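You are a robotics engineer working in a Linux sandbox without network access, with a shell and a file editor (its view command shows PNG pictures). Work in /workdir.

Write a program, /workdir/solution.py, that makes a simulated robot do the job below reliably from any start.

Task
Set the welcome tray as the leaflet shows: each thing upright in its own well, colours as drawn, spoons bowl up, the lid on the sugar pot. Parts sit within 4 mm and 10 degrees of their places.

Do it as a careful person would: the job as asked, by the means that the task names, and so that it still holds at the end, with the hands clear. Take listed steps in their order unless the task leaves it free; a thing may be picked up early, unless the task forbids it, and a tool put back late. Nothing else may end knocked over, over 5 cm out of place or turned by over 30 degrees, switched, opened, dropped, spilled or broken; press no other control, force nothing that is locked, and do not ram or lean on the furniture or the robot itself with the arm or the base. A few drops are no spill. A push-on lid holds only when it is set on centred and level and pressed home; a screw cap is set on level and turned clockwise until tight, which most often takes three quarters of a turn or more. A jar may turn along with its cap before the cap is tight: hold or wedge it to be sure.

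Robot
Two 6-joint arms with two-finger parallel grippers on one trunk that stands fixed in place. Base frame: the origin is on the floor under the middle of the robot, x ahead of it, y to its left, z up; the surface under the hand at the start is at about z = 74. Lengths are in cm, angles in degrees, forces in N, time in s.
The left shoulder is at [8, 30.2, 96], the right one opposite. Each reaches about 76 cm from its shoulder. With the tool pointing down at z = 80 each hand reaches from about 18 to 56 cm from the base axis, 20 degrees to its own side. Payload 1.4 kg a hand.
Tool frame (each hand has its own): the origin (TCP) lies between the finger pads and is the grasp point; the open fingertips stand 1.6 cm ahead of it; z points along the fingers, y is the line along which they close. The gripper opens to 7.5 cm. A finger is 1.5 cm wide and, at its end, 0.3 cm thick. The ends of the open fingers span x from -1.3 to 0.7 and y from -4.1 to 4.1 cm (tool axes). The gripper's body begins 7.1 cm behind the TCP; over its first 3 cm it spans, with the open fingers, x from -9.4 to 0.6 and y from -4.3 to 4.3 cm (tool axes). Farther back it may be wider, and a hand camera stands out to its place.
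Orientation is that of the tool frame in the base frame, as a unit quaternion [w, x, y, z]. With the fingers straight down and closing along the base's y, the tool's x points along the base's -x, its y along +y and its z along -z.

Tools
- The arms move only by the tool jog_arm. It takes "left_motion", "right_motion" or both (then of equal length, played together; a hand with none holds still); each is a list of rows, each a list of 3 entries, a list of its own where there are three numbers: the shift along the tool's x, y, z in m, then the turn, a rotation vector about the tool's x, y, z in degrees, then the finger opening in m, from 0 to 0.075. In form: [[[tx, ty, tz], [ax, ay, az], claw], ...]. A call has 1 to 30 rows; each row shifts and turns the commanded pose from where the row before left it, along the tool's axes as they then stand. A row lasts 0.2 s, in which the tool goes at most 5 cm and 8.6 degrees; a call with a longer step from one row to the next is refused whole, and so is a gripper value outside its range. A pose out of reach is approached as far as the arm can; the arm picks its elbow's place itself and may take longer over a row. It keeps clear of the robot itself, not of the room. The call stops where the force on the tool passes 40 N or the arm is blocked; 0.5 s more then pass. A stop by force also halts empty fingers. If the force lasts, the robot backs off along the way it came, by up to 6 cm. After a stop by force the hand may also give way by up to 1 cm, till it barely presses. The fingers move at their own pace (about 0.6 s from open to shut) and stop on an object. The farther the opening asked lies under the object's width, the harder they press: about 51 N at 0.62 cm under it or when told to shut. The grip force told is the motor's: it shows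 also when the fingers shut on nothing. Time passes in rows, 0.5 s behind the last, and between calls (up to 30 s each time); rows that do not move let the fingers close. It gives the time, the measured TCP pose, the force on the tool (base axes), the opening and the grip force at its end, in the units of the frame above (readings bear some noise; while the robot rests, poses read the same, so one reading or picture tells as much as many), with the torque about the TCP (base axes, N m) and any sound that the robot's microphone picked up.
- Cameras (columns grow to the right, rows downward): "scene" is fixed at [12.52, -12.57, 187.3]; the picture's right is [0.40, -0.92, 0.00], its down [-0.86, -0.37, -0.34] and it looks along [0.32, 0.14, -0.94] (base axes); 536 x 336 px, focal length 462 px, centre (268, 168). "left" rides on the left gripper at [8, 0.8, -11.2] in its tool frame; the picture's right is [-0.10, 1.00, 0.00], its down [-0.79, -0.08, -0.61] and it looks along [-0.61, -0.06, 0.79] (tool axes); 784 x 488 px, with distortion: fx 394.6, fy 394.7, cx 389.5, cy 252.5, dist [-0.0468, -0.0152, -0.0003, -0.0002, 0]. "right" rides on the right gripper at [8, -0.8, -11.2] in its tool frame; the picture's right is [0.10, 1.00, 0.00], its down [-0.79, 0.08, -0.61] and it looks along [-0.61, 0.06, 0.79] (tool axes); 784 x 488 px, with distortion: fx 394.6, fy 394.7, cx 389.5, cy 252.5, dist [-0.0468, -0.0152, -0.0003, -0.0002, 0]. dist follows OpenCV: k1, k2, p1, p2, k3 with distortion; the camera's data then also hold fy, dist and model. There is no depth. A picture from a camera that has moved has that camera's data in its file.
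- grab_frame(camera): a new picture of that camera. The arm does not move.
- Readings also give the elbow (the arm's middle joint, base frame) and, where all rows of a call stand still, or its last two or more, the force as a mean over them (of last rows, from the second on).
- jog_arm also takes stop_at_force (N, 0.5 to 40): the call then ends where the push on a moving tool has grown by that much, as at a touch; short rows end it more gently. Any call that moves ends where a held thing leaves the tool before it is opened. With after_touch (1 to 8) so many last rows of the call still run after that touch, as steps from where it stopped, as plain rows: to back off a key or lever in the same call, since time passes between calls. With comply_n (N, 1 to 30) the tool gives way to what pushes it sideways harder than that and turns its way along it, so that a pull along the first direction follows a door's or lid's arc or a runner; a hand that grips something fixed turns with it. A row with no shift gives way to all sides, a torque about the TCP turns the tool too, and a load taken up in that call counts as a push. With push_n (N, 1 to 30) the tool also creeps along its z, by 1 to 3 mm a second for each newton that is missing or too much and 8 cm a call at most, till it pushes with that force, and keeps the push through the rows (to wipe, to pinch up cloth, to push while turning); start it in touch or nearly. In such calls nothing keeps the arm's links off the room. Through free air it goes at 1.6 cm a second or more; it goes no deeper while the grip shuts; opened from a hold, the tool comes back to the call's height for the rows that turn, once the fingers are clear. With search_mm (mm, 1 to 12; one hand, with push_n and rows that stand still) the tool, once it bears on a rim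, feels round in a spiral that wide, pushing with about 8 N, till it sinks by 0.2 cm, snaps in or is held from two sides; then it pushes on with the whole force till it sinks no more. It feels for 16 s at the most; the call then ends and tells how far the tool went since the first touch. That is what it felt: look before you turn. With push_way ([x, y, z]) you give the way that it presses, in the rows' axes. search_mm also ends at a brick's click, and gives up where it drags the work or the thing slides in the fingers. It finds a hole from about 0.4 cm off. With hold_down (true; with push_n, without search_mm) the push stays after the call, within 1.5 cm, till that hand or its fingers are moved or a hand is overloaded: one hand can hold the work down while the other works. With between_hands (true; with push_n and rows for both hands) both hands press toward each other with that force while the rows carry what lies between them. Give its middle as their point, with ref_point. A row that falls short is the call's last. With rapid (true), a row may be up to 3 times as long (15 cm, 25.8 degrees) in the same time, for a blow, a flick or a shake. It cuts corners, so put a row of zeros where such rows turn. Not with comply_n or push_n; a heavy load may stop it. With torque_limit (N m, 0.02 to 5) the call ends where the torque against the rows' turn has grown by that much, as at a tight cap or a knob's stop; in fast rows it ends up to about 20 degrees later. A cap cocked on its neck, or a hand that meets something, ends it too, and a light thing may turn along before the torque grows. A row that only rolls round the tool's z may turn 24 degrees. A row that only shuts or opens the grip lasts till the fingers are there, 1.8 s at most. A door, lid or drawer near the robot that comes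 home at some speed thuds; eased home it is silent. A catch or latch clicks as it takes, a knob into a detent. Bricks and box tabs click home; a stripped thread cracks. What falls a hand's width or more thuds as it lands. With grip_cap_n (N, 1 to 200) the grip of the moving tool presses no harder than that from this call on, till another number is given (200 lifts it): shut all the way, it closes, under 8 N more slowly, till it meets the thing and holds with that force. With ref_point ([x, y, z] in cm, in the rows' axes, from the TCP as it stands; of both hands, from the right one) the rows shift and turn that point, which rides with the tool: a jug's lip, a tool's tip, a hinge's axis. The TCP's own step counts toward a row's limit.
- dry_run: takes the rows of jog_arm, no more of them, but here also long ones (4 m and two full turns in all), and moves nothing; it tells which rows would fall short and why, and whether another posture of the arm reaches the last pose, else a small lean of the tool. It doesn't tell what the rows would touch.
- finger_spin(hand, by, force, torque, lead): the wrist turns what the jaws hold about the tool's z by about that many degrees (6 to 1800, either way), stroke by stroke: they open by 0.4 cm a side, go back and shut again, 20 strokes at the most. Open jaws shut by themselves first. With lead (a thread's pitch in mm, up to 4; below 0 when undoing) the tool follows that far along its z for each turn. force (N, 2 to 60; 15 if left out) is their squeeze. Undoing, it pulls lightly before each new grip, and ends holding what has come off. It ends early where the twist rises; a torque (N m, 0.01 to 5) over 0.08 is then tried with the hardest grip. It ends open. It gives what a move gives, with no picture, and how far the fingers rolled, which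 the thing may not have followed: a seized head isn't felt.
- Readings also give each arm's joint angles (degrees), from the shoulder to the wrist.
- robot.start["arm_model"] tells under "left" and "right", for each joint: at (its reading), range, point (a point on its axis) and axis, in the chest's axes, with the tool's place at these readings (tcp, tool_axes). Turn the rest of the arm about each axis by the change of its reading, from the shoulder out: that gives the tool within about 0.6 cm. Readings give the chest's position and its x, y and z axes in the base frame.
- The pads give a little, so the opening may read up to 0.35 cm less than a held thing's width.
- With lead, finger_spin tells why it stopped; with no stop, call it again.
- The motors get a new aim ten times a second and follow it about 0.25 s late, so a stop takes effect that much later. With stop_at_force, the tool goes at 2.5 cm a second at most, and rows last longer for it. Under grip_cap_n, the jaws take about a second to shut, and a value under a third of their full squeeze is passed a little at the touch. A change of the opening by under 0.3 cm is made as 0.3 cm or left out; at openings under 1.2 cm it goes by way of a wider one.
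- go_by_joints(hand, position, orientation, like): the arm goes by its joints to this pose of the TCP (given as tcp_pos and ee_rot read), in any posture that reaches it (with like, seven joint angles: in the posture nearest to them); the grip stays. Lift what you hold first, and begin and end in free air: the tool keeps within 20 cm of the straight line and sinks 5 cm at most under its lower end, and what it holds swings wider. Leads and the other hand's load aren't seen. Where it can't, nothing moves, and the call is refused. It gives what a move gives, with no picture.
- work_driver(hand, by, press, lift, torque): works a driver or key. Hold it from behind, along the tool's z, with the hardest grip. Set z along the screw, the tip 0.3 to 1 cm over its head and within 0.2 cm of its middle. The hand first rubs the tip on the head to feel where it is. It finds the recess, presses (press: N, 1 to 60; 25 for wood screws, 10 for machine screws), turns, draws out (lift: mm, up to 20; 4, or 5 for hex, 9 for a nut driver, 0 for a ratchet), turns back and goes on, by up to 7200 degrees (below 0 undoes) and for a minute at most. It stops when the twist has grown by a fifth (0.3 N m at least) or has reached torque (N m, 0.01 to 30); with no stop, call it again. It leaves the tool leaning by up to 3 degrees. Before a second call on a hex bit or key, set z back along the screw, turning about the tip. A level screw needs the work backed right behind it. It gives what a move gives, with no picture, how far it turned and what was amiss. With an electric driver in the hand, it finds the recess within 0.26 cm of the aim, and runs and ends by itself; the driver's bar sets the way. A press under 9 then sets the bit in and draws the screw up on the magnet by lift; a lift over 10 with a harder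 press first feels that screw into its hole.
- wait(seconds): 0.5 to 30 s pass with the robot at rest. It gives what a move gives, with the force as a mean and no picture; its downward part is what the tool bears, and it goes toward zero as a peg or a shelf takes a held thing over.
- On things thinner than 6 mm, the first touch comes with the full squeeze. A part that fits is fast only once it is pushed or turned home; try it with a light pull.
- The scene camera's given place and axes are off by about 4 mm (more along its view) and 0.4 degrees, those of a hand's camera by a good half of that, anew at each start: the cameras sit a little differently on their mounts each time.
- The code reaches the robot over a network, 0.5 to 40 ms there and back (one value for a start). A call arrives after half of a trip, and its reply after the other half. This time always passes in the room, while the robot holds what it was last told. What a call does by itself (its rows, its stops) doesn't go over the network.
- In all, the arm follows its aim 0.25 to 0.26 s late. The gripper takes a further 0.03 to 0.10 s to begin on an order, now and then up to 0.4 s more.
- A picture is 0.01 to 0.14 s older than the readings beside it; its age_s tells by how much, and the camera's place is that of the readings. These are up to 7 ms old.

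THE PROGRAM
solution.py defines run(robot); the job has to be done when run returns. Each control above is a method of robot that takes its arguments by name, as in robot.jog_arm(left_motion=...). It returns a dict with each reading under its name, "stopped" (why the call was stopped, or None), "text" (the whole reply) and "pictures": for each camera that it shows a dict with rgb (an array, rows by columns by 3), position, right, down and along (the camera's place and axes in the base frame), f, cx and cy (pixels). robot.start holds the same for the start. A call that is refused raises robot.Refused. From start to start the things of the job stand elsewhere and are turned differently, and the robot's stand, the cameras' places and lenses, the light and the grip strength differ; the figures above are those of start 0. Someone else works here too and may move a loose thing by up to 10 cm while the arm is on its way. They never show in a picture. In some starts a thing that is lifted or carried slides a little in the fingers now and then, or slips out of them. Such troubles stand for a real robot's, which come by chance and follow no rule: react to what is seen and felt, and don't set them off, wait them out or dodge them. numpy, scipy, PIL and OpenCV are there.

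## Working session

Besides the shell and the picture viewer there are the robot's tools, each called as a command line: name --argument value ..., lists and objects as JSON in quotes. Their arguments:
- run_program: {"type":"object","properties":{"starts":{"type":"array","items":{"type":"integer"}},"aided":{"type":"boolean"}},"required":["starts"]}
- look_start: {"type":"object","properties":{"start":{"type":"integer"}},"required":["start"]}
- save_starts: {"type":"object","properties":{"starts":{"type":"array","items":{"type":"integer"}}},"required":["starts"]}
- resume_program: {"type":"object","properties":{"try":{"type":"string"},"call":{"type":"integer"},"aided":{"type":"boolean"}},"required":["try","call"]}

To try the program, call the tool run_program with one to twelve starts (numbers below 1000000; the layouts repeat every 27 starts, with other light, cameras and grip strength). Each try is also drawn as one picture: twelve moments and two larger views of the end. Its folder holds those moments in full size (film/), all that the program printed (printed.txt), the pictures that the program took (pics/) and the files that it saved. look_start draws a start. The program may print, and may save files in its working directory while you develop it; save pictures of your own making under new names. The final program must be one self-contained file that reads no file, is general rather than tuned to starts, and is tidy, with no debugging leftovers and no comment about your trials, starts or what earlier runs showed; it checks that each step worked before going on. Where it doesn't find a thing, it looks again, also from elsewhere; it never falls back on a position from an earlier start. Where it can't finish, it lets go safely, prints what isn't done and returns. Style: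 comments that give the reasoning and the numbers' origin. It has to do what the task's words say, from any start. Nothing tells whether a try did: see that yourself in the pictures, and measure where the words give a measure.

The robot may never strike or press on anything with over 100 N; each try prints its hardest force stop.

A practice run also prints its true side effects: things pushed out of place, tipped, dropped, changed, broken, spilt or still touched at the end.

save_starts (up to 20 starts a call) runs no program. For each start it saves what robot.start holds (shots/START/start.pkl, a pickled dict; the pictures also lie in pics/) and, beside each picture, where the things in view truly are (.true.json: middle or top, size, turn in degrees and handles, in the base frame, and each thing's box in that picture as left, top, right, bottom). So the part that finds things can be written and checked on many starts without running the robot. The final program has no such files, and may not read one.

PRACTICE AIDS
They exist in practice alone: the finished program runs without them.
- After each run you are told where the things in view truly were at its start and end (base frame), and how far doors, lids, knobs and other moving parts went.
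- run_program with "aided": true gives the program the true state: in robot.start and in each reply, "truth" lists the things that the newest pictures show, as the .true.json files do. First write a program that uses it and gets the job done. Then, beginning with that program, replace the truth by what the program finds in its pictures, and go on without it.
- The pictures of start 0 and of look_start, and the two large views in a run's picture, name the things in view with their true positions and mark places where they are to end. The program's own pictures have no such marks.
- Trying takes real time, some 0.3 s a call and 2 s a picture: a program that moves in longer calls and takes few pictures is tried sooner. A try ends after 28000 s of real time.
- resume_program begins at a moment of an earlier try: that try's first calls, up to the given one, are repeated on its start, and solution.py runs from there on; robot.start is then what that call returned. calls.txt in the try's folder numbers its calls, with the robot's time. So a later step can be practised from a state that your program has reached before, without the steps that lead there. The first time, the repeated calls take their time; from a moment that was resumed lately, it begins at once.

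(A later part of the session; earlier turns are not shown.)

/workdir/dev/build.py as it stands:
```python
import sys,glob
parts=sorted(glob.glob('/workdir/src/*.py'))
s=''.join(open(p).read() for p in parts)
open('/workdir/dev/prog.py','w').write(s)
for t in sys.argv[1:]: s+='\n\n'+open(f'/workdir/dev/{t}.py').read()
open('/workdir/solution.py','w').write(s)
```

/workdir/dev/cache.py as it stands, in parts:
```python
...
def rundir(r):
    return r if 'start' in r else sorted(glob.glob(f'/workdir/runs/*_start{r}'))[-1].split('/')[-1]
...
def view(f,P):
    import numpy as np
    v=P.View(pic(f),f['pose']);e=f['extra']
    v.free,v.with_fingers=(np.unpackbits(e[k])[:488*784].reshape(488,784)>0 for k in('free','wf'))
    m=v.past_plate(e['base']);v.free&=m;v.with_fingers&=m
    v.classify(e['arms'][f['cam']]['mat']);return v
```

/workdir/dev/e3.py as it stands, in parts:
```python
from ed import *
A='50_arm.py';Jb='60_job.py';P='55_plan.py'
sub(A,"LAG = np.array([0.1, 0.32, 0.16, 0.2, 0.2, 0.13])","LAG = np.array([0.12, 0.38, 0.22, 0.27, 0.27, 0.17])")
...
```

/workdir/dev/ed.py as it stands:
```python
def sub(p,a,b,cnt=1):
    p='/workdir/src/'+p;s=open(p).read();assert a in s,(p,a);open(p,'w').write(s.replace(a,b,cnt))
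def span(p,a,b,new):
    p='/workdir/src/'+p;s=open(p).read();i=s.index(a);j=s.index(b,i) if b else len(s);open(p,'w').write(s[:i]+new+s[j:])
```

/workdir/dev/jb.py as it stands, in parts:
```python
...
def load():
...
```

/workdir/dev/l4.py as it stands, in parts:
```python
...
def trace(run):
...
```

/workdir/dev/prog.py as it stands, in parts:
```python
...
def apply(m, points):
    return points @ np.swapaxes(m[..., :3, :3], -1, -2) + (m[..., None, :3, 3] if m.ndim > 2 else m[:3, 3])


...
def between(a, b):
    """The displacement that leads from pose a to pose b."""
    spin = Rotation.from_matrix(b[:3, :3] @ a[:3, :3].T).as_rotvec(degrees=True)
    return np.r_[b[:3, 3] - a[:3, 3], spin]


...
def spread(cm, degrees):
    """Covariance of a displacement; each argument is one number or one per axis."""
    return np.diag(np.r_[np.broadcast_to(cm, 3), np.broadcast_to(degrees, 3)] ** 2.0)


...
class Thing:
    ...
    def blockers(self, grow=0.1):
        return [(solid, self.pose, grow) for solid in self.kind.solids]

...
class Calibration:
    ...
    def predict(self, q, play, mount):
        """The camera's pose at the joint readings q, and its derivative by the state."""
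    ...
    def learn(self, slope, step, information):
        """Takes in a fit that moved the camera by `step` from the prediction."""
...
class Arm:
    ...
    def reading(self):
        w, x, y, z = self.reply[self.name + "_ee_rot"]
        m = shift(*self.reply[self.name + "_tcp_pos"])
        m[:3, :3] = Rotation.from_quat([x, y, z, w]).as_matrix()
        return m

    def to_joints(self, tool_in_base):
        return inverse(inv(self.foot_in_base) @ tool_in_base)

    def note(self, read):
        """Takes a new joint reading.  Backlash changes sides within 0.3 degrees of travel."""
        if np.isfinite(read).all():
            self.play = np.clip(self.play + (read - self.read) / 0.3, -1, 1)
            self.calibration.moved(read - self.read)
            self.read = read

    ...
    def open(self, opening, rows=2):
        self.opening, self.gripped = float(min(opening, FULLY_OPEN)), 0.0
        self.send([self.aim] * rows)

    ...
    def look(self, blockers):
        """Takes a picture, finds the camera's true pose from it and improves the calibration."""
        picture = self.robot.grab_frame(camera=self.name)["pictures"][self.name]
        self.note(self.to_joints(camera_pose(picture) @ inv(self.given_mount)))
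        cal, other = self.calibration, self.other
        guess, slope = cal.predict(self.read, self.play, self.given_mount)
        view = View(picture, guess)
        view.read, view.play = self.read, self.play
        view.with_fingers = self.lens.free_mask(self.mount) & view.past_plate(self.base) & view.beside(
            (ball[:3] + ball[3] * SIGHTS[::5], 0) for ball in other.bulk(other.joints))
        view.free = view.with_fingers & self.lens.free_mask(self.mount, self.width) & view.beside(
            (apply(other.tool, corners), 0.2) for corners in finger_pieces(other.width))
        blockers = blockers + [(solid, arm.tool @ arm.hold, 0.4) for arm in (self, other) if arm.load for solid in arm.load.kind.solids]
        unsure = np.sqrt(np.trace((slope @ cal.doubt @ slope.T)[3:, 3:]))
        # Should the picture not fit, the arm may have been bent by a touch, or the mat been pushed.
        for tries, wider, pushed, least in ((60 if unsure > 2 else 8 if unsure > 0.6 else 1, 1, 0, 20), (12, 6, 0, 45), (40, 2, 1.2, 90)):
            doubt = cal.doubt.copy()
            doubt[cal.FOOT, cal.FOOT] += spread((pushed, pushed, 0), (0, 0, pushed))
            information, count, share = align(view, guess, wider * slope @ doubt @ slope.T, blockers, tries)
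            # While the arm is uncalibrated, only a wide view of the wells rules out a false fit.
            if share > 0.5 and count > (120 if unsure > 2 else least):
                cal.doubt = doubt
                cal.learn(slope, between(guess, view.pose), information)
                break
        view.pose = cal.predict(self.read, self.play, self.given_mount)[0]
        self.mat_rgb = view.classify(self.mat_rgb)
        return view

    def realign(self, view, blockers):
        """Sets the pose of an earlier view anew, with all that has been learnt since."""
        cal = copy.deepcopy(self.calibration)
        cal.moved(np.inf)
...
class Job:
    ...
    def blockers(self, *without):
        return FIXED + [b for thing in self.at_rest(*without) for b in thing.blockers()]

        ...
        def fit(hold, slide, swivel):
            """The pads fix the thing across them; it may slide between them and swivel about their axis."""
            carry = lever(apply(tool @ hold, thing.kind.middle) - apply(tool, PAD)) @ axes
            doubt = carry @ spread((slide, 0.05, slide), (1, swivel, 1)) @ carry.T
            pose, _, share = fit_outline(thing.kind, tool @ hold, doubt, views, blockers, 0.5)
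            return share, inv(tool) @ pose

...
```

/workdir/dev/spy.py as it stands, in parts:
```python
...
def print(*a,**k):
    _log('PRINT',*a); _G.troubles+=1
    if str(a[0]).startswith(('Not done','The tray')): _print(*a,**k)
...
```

View /tmp/a.png

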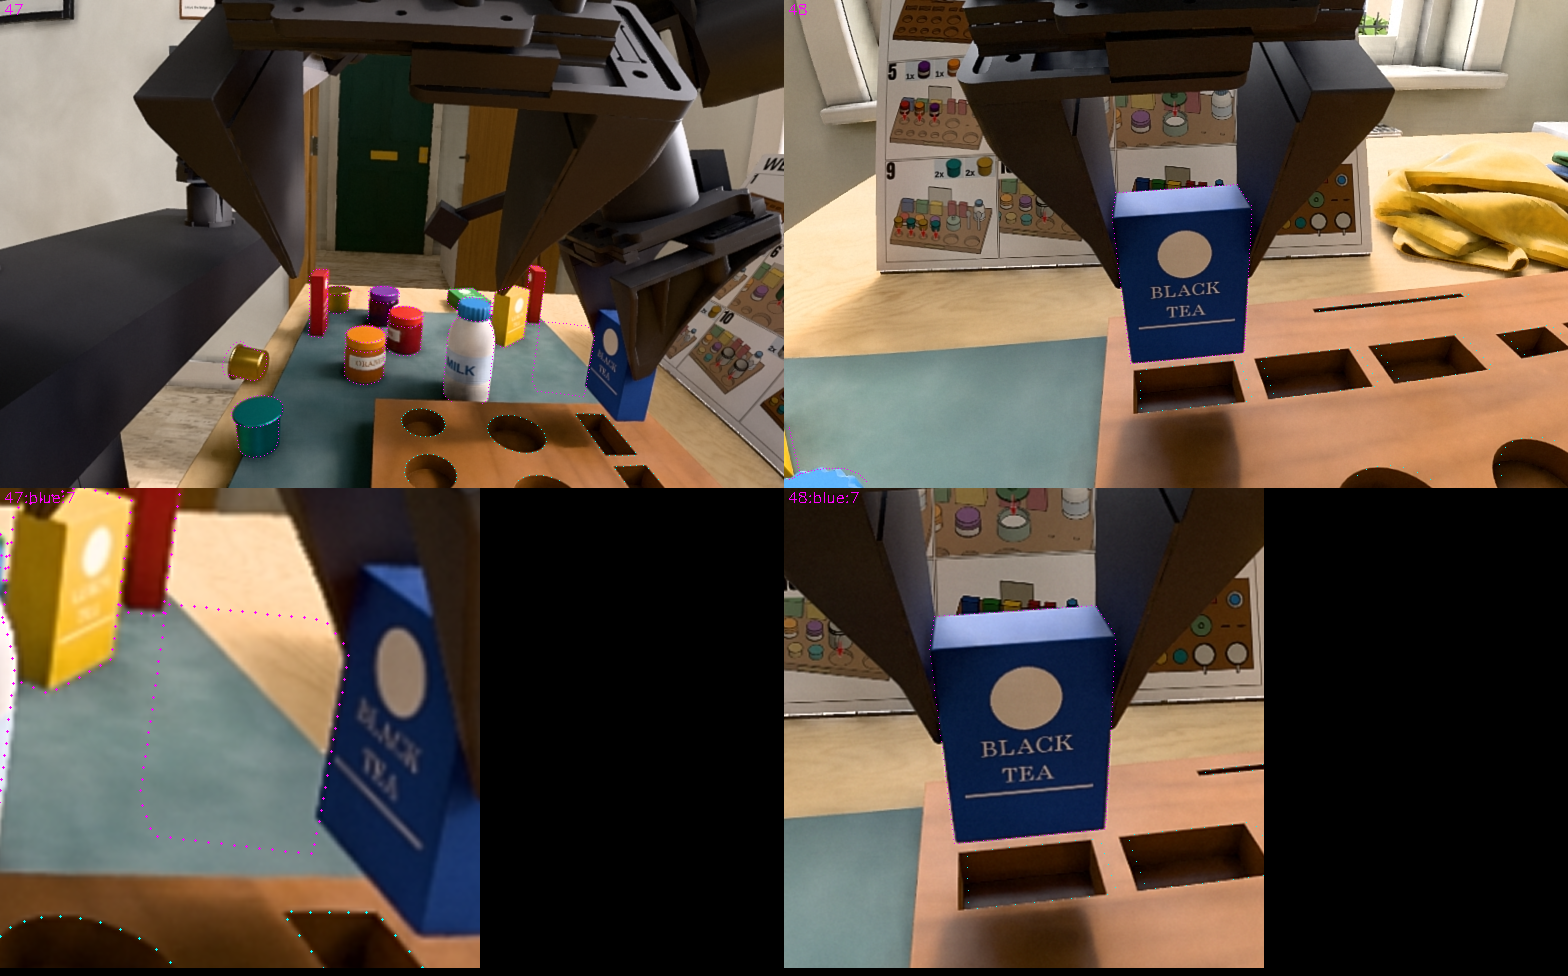

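```bash
cd /workdir/dev; cat > /tmp/e1.py <<'E'
from ed import *
span('50_arm.py','''        unsure = np.sqrt(np.trace((slope''','''        view.pose = cal.predict(self.read, self.play, self.given_mount)[0]
        self.mat_rgb''','''        unsure = np.sqrt(np.trace((slope @ cal.doubt @ slope.T)[3:, 3:]))
        best, to_beat = None, 0
        # Should the picture fit badly, the arm may have been bent by a touch, or the mat been pushed.
        # Half of the edges fit even if the pose is off along the others.
        for tries, wider, pushed, least, enough in ((60 if unsure > 2 else 8 if unsure > 0.6 else 1, 1, 0, 20, 0.72),
                                                    (12, 8, 0, 40, 0.6), (40, 2, 1.2, 90, 0)):
            doubt = cal.doubt.copy()
            doubt[cal.FOOT, cal.FOOT] += spread((pushed, pushed, 0), (0, 0, pushed))
            information, count, share = align(view, guess, wider * slope @ doubt @ slope.T, blockers, tries)
            # While the arm is uncalibrated, only a wide view of the wells rules out a false fit.
            if share > 0.5 and count > max(120 if unsure > 2 else least, to_beat):
                best, to_beat = (doubt, between(guess, view.pose), information), 1.15 * count
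            if best and share > enough:
                break
        if best:
            cal.doubt, step, information = best
            cal.learn(slope, step, information)
''')
E
PYTHONPATH=.:$PYTHONPATH python /tmp/e1.py; python build.py; cat > lk.py <<'E'
# lk.py RUN: replay of all looks after the survey
import sys,pickle,glob,re,time,numpy as np,cv2
import prog as P,st
from cache import rundir
run=rundir(sys.argv[1]);n0=min(int(re.findall(r'job_(\d+)',x)[0]) for x in glob.glob(f'/workdir/runs/{run}/job_*.pk'))
J=st.job(run,n0);A={a.name:a for a in J.arms};f=open(f'/workdir/runs/{run}/log.pkl','rb');n=-1;pend=None;al=[];T=0;S=[]
o=P.align
def align(view,guess,*a):
    r=o(view,guess,*a);d=P.between(guess,view.pose);al.append((r[1],r[2],np.linalg.norm(d[:3]),np.linalg.norm(d[3:])));return r
P.align=align
while True:
    try: name,kw,r=pickle.load(f)
    except Exception: break
    if name!='note': n+=1
    if n<=n0: continue
    if name=='jog_arm':
        a=A[[k for k in kw if 'motion' in k][0].split('_')[0]];a.reply=r;a.width=r[a.name+'_width'];a.note(a.to_joints(a.reading()))
    if name=='grab_frame': pend=(kw['camera'],r)
    if name=='note' and pend and kw['pose'] is not None:
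        cam,r=pend;pend=None;J.things=[P.Thing(*t) for t in kw['things']]
        for k,e in kw['extra']['arms'].items(): A[k].hold=e['hold'];A[k].load=None if e['load'] is None else J.things[e['load']]
        p=r['pictures'][cam];A[cam].robot.grab_frame=lambda **k:{'pictures':{cam:{**p,'rgb':cv2.imdecode(p['rgb'],1)}}}
        al.clear();t=time.process_time();v=A[cam].look(J.blockers());T+=time.process_time()-t
        look=np.array([0,0,18.]);d=np.linalg.norm(P.apply(v.pose,look)-P.apply(kw['pose'],look));S.append(al[0][1])
        if d>0.1 or (len(al)>1 and max(x[0] for x in al[1:])>1.15*max(al[0][0],35)): print(kw['pic'],cam,f'moved {d:.2f}',*[f'{c}/{s:.2f} d{x:.2f},{y:.2f}' for c,s,x,y in al],sep='  ')
print(run,f'cpu {T:.0f}',np.percentile(S,[10,25,50,75]).round(2))
E
export OMP_NUM_THREADS=1; python lk.py 19 > /tmp/o1 & python lk.py 18 > /tmp/o2; wait; cat /tmp/o1 /tmp/o2
```

```text
48  left  moved 0.28  109/0.57 d0.03,0.05  165/0.85 d0.27,0.27
50  left  moved 0.27  164/0.82 d0.07,0.10
52  left  moved 0.24  164/0.82 d0.05,0.06
54  left  moved 0.24  158/0.82 d0.05,0.05
56  left  moved 0.21  164/0.82 d0.01,0.04
69  left  moved 0.14  27/0.82 d0.02,0.03
70  left  moved 0.14  1/0.04 d0.05,0.03  26/0.96 d0.09,0.12  26/0.96 d0.10,0.10
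72  left  moved 0.36  92/0.61 d0.05,0.04  129/0.83 d0.21,0.19
93  left  moved 0.11  4/0.12 d0.00,0.01  8/0.25 d0.10,0.19  28/0.74 d1.33,0.02
94  left  moved 0.11  1/0.03 d0.00,0.00  5/0.17 d0.09,0.15  28/0.80 d1.36,0.04
97  left  moved 0.16  100/0.63 d0.04,0.13  115/0.73 d0.11,0.14
98  left  moved 0.08  85/0.56 d0.05,0.02  100/0.66 d0.16,0.08
105  right  moved 0.00  9/0.17 d0.02,0.04  22/0.42 d0.04,0.12  44/0.85 d0.52,0.26
106  right  moved 0.00  20/0.39 d0.02,0.06  22/0.43 d0.03,0.09  46/0.88 d0.46,0.21
113  right  moved 0.25  39/0.51 d0.03,0.05  50/0.64 d0.22,0.34
114  right  moved 0.20  37/0.53 d0.02,0.03  41/0.59 d0.11,0.12  60/0.76 d0.96,0.04
121  right  moved 0.01  18/0.22 d0.02,0.03  48/0.58 d0.10,0.15  48/0.58 d0.18,0.06
139  right  moved 0.03  8/0.08 d0.02,0.03  57/0.59 d0.07,0.19  63/0.66 d0.43,0.20
188  left  moved 0.02  9/0.14 d0.03,0.06  29/0.46 d0.10,0.14  59/0.94 d0.65,0.04
201  left  moved 0.09  106/0.52 d0.02,0.01  129/0.63 d0.11,0.04
204  left  moved 0.01  2/0.03 d0.01,0.01  24/0.33 d0.08,0.16  66/0.96 d0.96,0.12
208  left  moved 0.58  94/0.58 d0.03,0.05  95/0.58 d0.07,0.07  110/0.68 d0.60,0.04
209  right  moved 0.03  29/0.37 d0.02,0.05  34/0.44 d0.02,0.11  59/0.80 d1.00,0.16
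212  left  moved 0.06  103/0.35 d0.14,0.15  251/0.88 d0.54,0.13
219  left  moved 0.06  79/0.51 d0.03,0.02  111/0.72 d0.20,0.13
225  right  moved 0.03  58/0.72 d0.03,0.04  69/0.86 d0.06,0.10
242  right  moved 0.08  49/0.55 d0.01,0.05  66/0.74 d0.10,0.18
248  right  moved 0.01  71/0.53 d0.03,0.02  71/0.53 d0.04,0.02  83/0.62 d0.56,0.07
250  right  moved 0.01  40/0.42 d0.02,0.04  48/0.50 d0.08,0.11  72/0.74 d0.58,0.09
040_start19 cpu 37 [0.42 0.66 0.82 0.87]
51  right  moved 0.02  90/0.58 d0.10,0.12  118/0.76 d0.12,0.13
53  right  moved 0.01  57/0.39 d0.05,0.08  109/0.74 d0.15,0.09
55  right  moved 0.07  77/0.59 d0.06,0.10  96/0.73 d0.12,0.13
59  right  moved 0.02  35/0.28 d0.06,0.08  94/0.75 d0.12,0.25
63  right  moved 0.04  41/0.59 d0.01,0.06  48/0.70 d0.04,0.19
66  left  moved 0.02  26/0.49 d0.02,0.03  31/0.58 d0.06,0.08  50/0.86 d1.32,0.11
73  right  moved 0.05  56/0.47 d0.04,0.06  93/0.79 d0.07,0.24
93  right  moved 0.01  30/0.22 d0.02,0.02  90/0.64 d0.17,0.21
131  right  moved 0.04  37/0.55 d0.03,0.07  43/0.65 d0.06,0.13
136  right  moved 0.05  97/0.55 d0.05,0.06  119/0.68 d0.10,0.08
158  left  moved 0.00  0/0.00 d0.00,0.00  5/0.13 d0.05,0.07  45/0.94 d3.50,0.01
168  right  moved 0.06  91/0.59 d0.05,0.07  112/0.73 d0.10,0.17
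170  right  moved 0.03  67/0.59 d0.03,0.03  80/0.70 d0.06,0.08
174  right  moved 0.01  29/0.54 d0.00,0.00  29/0.54 d0.00,0.02  45/0.82 d0.95,0.08
175  right  moved 0.01  18/0.42 d0.01,0.02  19/0.43 d0.02,0.06  44/0.92 d0.67,0.33
182  left  moved 0.49  92/0.54 d0.04,0.06  93/0.55 d0.07,0.07  106/0.62 d0.58,0.15
183  left  moved 0.48  61/0.65 d0.03,0.03  67/0.70 d0.11,0.09
185  left  moved 0.03  64/0.36 d0.01,0.02  151/0.88 d0.47,0.15
187  left  moved 0.03  65/0.53 d0.07,0.07  116/0.94 d0.15,0.15
192  right  moved 0.05  156/0.58 d0.06,0.18  192/0.72 d0.09,0.29
194  right  moved 0.01  31/0.48 d0.01,0.03  61/0.92 d0.15,0.22
206  right  moved 0.05  51/0.55 d0.05,0.02  60/0.65 d0.11,0.04
207  left  moved 0.07  167/0.57 d0.08,0.12  202/0.70 d0.21,0.16
040_start18 cpu 31 [0.46 0.64 0.76 0.85]
```

```bash
cd /workdir; wc -l src/*; grep -n "def look" -A95 src/50_arm.py | head -170
```

```text
   197 src/10_geometry.py
   180 src/20_world.py
    80 src/22_colours.py
   102 src/25_kinds.py
   251 src/30_camera.py
   381 src/40_things.py
   416 src/50_arm.py
   239 src/55_plan.py
   718 src/60_job.py
  2564 total
325:    def look(self, blockers):
326-        """Takes a picture, finds the camera's true pose from it and improves the calibration."""
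327-        picture = self.robot.grab_frame(camera=self.name)["pictures"][self.name]
328-        self.note(self.to_joints(camera_pose(picture) @ inv(self.given_mount)))
329-        cal, other = self.calibration, self.other
330-        guess, slope = cal.predict(self.read, self.play, self.given_mount)
331-        view = View(picture, guess)
332-        view.read, view.play = self.read, self.play
333-        view.with_fingers = self.lens.free_mask(self.mount) & view.past_plate(self.base) & view.beside(
334-            (ball[:3] + ball[3] * SIGHTS[::5], 0) for ball in other.bulk(other.joints))
335-        view.free = view.with_fingers & self.lens.free_mask(self.mount, self.width) & view.beside(
336-            (apply(other.tool, corners), 0.2) for corners in finger_pieces(other.width))
337-        blockers = blockers + [(solid, arm.tool @ arm.hold, 0.4) for arm in (self, other) if arm.load for solid in arm.load.kind.solids]
338-        unsure = np.sqrt(np.trace((slope @ cal.doubt @ slope.T)[3:, 3:]))
339-        best, to_beat = None, 0
340-        # Should the picture fit badly, the arm may have been bent by a touch, or the mat been pushed.
341-        # Half of the edges fit even if the pose is off along the others.
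342-        for tries, wider, pushed, least, enough in ((60 if unsure > 2 else 8 if unsure > 0.6 else 1, 1, 0, 20, 0.72),
343-                                                    (12, 8, 0, 40, 0.6), (40, 2, 1.2, 90, 0)):
344-            doubt = cal.doubt.copy()
345-            doubt[cal.FOOT, cal.FOOT] += spread((pushed, pushed, 0), (0, 0, pushed))
346-            information, count, share = align(view, guess, wider * slope @ doubt @ slope.T, blockers, tries)
347-            # While the arm is uncalibrated, only a wide view of the wells rules out a false fit.
348-            if share > 0.5 and count > max(120 if unsure > 2 else least, to_beat):
349-                best, to_beat = (doubt, between(guess, view.pose), information), 1.15 * count
350-            if best and share > enough:
351-                break
352-        if best:
353-            cal.doubt, step, information = best
354-            cal.learn(slope, step, information)
355-        view.pose = cal.predict(self.read, self.play, self.given_mount)[0]
356-        self.mat_rgb = view.classify(self.mat_rgb)
357-        return view
358-
359-    def realign(self, view, blockers):
360-        """Sets the pose of an earlier view anew, with all that has been learnt since."""
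361-        cal = copy.deepcopy(self.calibration)
362-        cal.moved(np.inf)
363-        guess, slope = cal.predict(view.read, view.play, self.given_mount)
364-        if align(view, guess, slope @ cal.doubt @ slope.T, blockers)[2] < 0.5:
365-            view.pose = guess
366-        self.mat_rgb = view.classify(self.mat_rgb)
367-
368-    def find_fingers(self, views):
369-        """Fits the camera's place on the hand to the open fingers, which alone stay sharp in the views' mean."""
370-        mean = copy.copy(views[0])
371-        mean.rgb = np.mean([view.rgb for view in views], 0, dtype=np.float32)
372-        mean.free, mean.pose = self.lens.free_mask(), self.given_mount.copy()
373-        parts = []
374-        for side in (1, -1):
375-            corners = (FINGER_OUTLINE + self.width / 2 * Y) * (1, side, 1)
376-            for a, b, count in zip(corners, corners[1:], (14, 8, 3, 2, 10, 16)):
377-                parts += [(a + (b - a) * (k + 0.5) / count, side * unit(b - a)) for k in range(count)]
378-        points, along = np.array(parts).transpose(1, 0, 2)
379-        outward = unit(np.cross(along, points - mean.eye))
380-        outward *= np.sign(outward[25, 2])          # point 25 is on a fingertip's end
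381-        for span in narrowing(14) + [2.5] * 2:
382-            found, across, weight = mean.edges(points, along, outward, span, lambda c, *_: -c.sum(-1) / 1.7)
383-            miss, slope = mean.linearise(points, mean.eye, found, across)
384-            slope, w, firm = slope[:, :3], robust(miss, weight, span), np.eye(3) / 0.25 ** 2
385-            pull = slope.T * w @ miss + firm @ (self.given_mount[:3, 3] - mean.eye)
386-            mean.pose[:3, 3] += np.linalg.solve(slope.T * w @ slope + firm, pull)
387-        self.mount = mean.pose
388-
389-
390-def route(arm, start, end, room, balls, margin=1.5):
391-    """A dense path of joint angles between two postures that keeps clear of the room and the other arm, or None.
392-
393-    The lowest path is preferred, since a thing that slips out of the fingers then falls least.
394-    """
395-    a, b = to_column(start), to_column(end)
396-    ends = arm.pose_at(np.array([start, end]))
397-    clear = np.minimum(room.clearance(ends, balls), margin) - 0.1
398-    for rise, pull_in in ((0, 0), (2, 0), (4, 0), (6, 0), (8, 0), (11, 0), (8, 6), (12, 6), (15, 10), (18, 14), (-np.inf, 0)):
399-        first, last = a.copy(), b.copy()
400-        first[2], last[2] = np.maximum((a[2], b[2]), max(a[2], b[2]) + rise)
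401-        t = np.linspace(0, 1, 36)[:, None]
402-        across = first + (last - first) * t - pull_in * np.sin(np.pi * t) * (0, 1, 0, 0, 0, 0)
403-        up, down = (np.linspace(*pair, 2 + int(abs(pair[0][2] - pair[1][2]))) for pair in ((a, first), (last, b)))
404-        path = arm.within_reach(np.vstack([up, across, down]))
405-        path[0], path[-1] = start, end
406-        if arm.slack(path[2:-2]).min() < min(0, *arm.slack(path[[0, -1]])) or not np.isfinite(path).all():
407-            continue
408-        # Near its ends a path may be as tight as they are.
409-        poses = arm.pose_at(path)
410-        aside = np.linalg.norm(poses[:, None, :2, 3] - ends[:, :2, 3], axis=-1) + abs(path[:, None, 5] - path[[0, -1], 5]) / 10
411-        if (room.clearance(poses, balls) >= np.minimum((clear + 0.5 * np.maximum(aside - 0.3, 0)).min(1), margin)).all():
412-            # The controller keeps the links apart, but not the fingers and the cameras.
413-            gaps = arm.apart(path, arm.other.joints[None])
414-            if gaps.min() > min(gaps[0] - 0.3, margin):
415-                return path
416-    return None
```

```bash
cd /workdir/dev; cat ed.py; cat > /tmp/e1.py <<'EOF'
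from ed import *
sub('50_arm.py', '''        best, to_beat = None, 0
        # Should the picture fit badly, the arm may have been bent by a touch, or the mat been pushed.
        # Half of the edges fit even if the pose is off along the others.
        for tries, wider, pushed, least, enough in ((60 if unsure > 2 else 8 if unsure > 0.6 else 1, 1, 0, 20, 0.72),
                                                    (12, 8, 0, 40, 0.6), (40, 2, 1.2, 90, 0)):
''', '''        best, to_beat = None, 0
        # Should the picture fit badly, the arm may have been bent by a touch, or the mat been pushed. Half of
        # the edges fit even if the pose is off along the others, so a wider search may still gain much.
        for tries, wider, pushed, least, gain, enough in ((60 if unsure > 2 else 8 if unsure > 0.6 else 1, 1, 0, 20, 1, 0.72),
                                                          (12, 8, 0, 40, 1.15, 0.6), (40, 2, 1.2, 90, 1.35, 0)):
''')
sub('50_arm.py', '''max(120 if unsure > 2 else least, to_beat):
                best, to_beat = (doubt, between(guess, view.pose), information), 1.15 * count''', '''max(120 if unsure > 2 else least, gain * to_beat):
                best, to_beat = (doubt, between(guess, view.pose), information), count''')
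EOF
PYTHONPATH=.:$PYTHONPATH python /tmp/e1.py; python build.py rec spy; cat lk.py
```

```text
def sub(p,a,b,cnt=1):
    p='/workdir/src/'+p;s=open(p).read();assert a in s,(p,a);open(p,'w').write(s.replace(a,b,cnt))
def span(p,a,b,new):
    p='/workdir/src/'+p;s=open(p).read();i=s.index(a);j=s.index(b,i) if b else len(s);open(p,'w').write(s[:i]+new+s[j:])
# lk.py RUN: replay of all looks after the survey
import sys,pickle,glob,re,time,numpy as np,cv2
import prog as P,st
from cache import rundir
run=rundir(sys.argv[1]);n0=min(int(re.findall(r'job_(\d+)',x)[0]) for x in glob.glob(f'/workdir/runs/{run}/job_*.pk'))
J=st.job(run,n0);A={a.name:a for a in J.arms};f=open(f'/workdir/runs/{run}/log.pkl','rb');n=-1;pend=None;al=[];T=0;S=[]
o=P.align
def align(view,guess,*a):
    r=o(view,guess,*a);d=P.between(guess,view.pose);al.append((r[1],r[2],np.linalg.norm(d[:3]),np.linalg.norm(d[3:])));return r
P.align=align
while True:
    try: name,kw,r=pickle.load(f)
    except Exception: break
    if name!='note': n+=1
    if n<=n0: continue
    if name=='jog_arm':
        a=A[[k for k in kw if 'motion' in k][0].split('_')[0]];a.reply=r;a.width=r[a.name+'_width'];a.note(a.to_joints(a.reading()))
    if name=='grab_frame': pend=(kw['camera'],r)
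    if name=='note' and pend and kw['pose'] is not None:
        cam,r=pend;pend=None;J.things=[P.Thing(*t) for t in kw['things']]
        for k,e in kw['extra']['arms'].items(): A[k].hold=e['hold'];A[k].load=None if e['load'] is None else J.things[e['load']]
        p=r['pictures'][cam];A[cam].robot.grab_frame=lambda **k:{'pictures':{cam:{**p,'rgb':cv2.imdecode(p['rgb'],1)}}}
        al.clear();t=time.process_time();v=A[cam].look(J.blockers());T+=time.process_time()-t
        look=np.array([0,0,18.]);d=np.linalg.norm(P.apply(v.pose,look)-P.apply(kw['pose'],look));S.append(al[0][1])
        if d>0.1 or (len(al)>1 and max(x[0] for x in al[1:])>1.15*max(al[0][0],35)): print(kw['pic'],cam,f'moved {d:.2f}',*[f'{c}/{s:.2f} d{x:.2f},{y:.2f}' for c,s,x,y in al],sep='  ')
print(run,f'cpu {T:.0f}',np.percentile(S,[10,25,50,75]).round(2))
```

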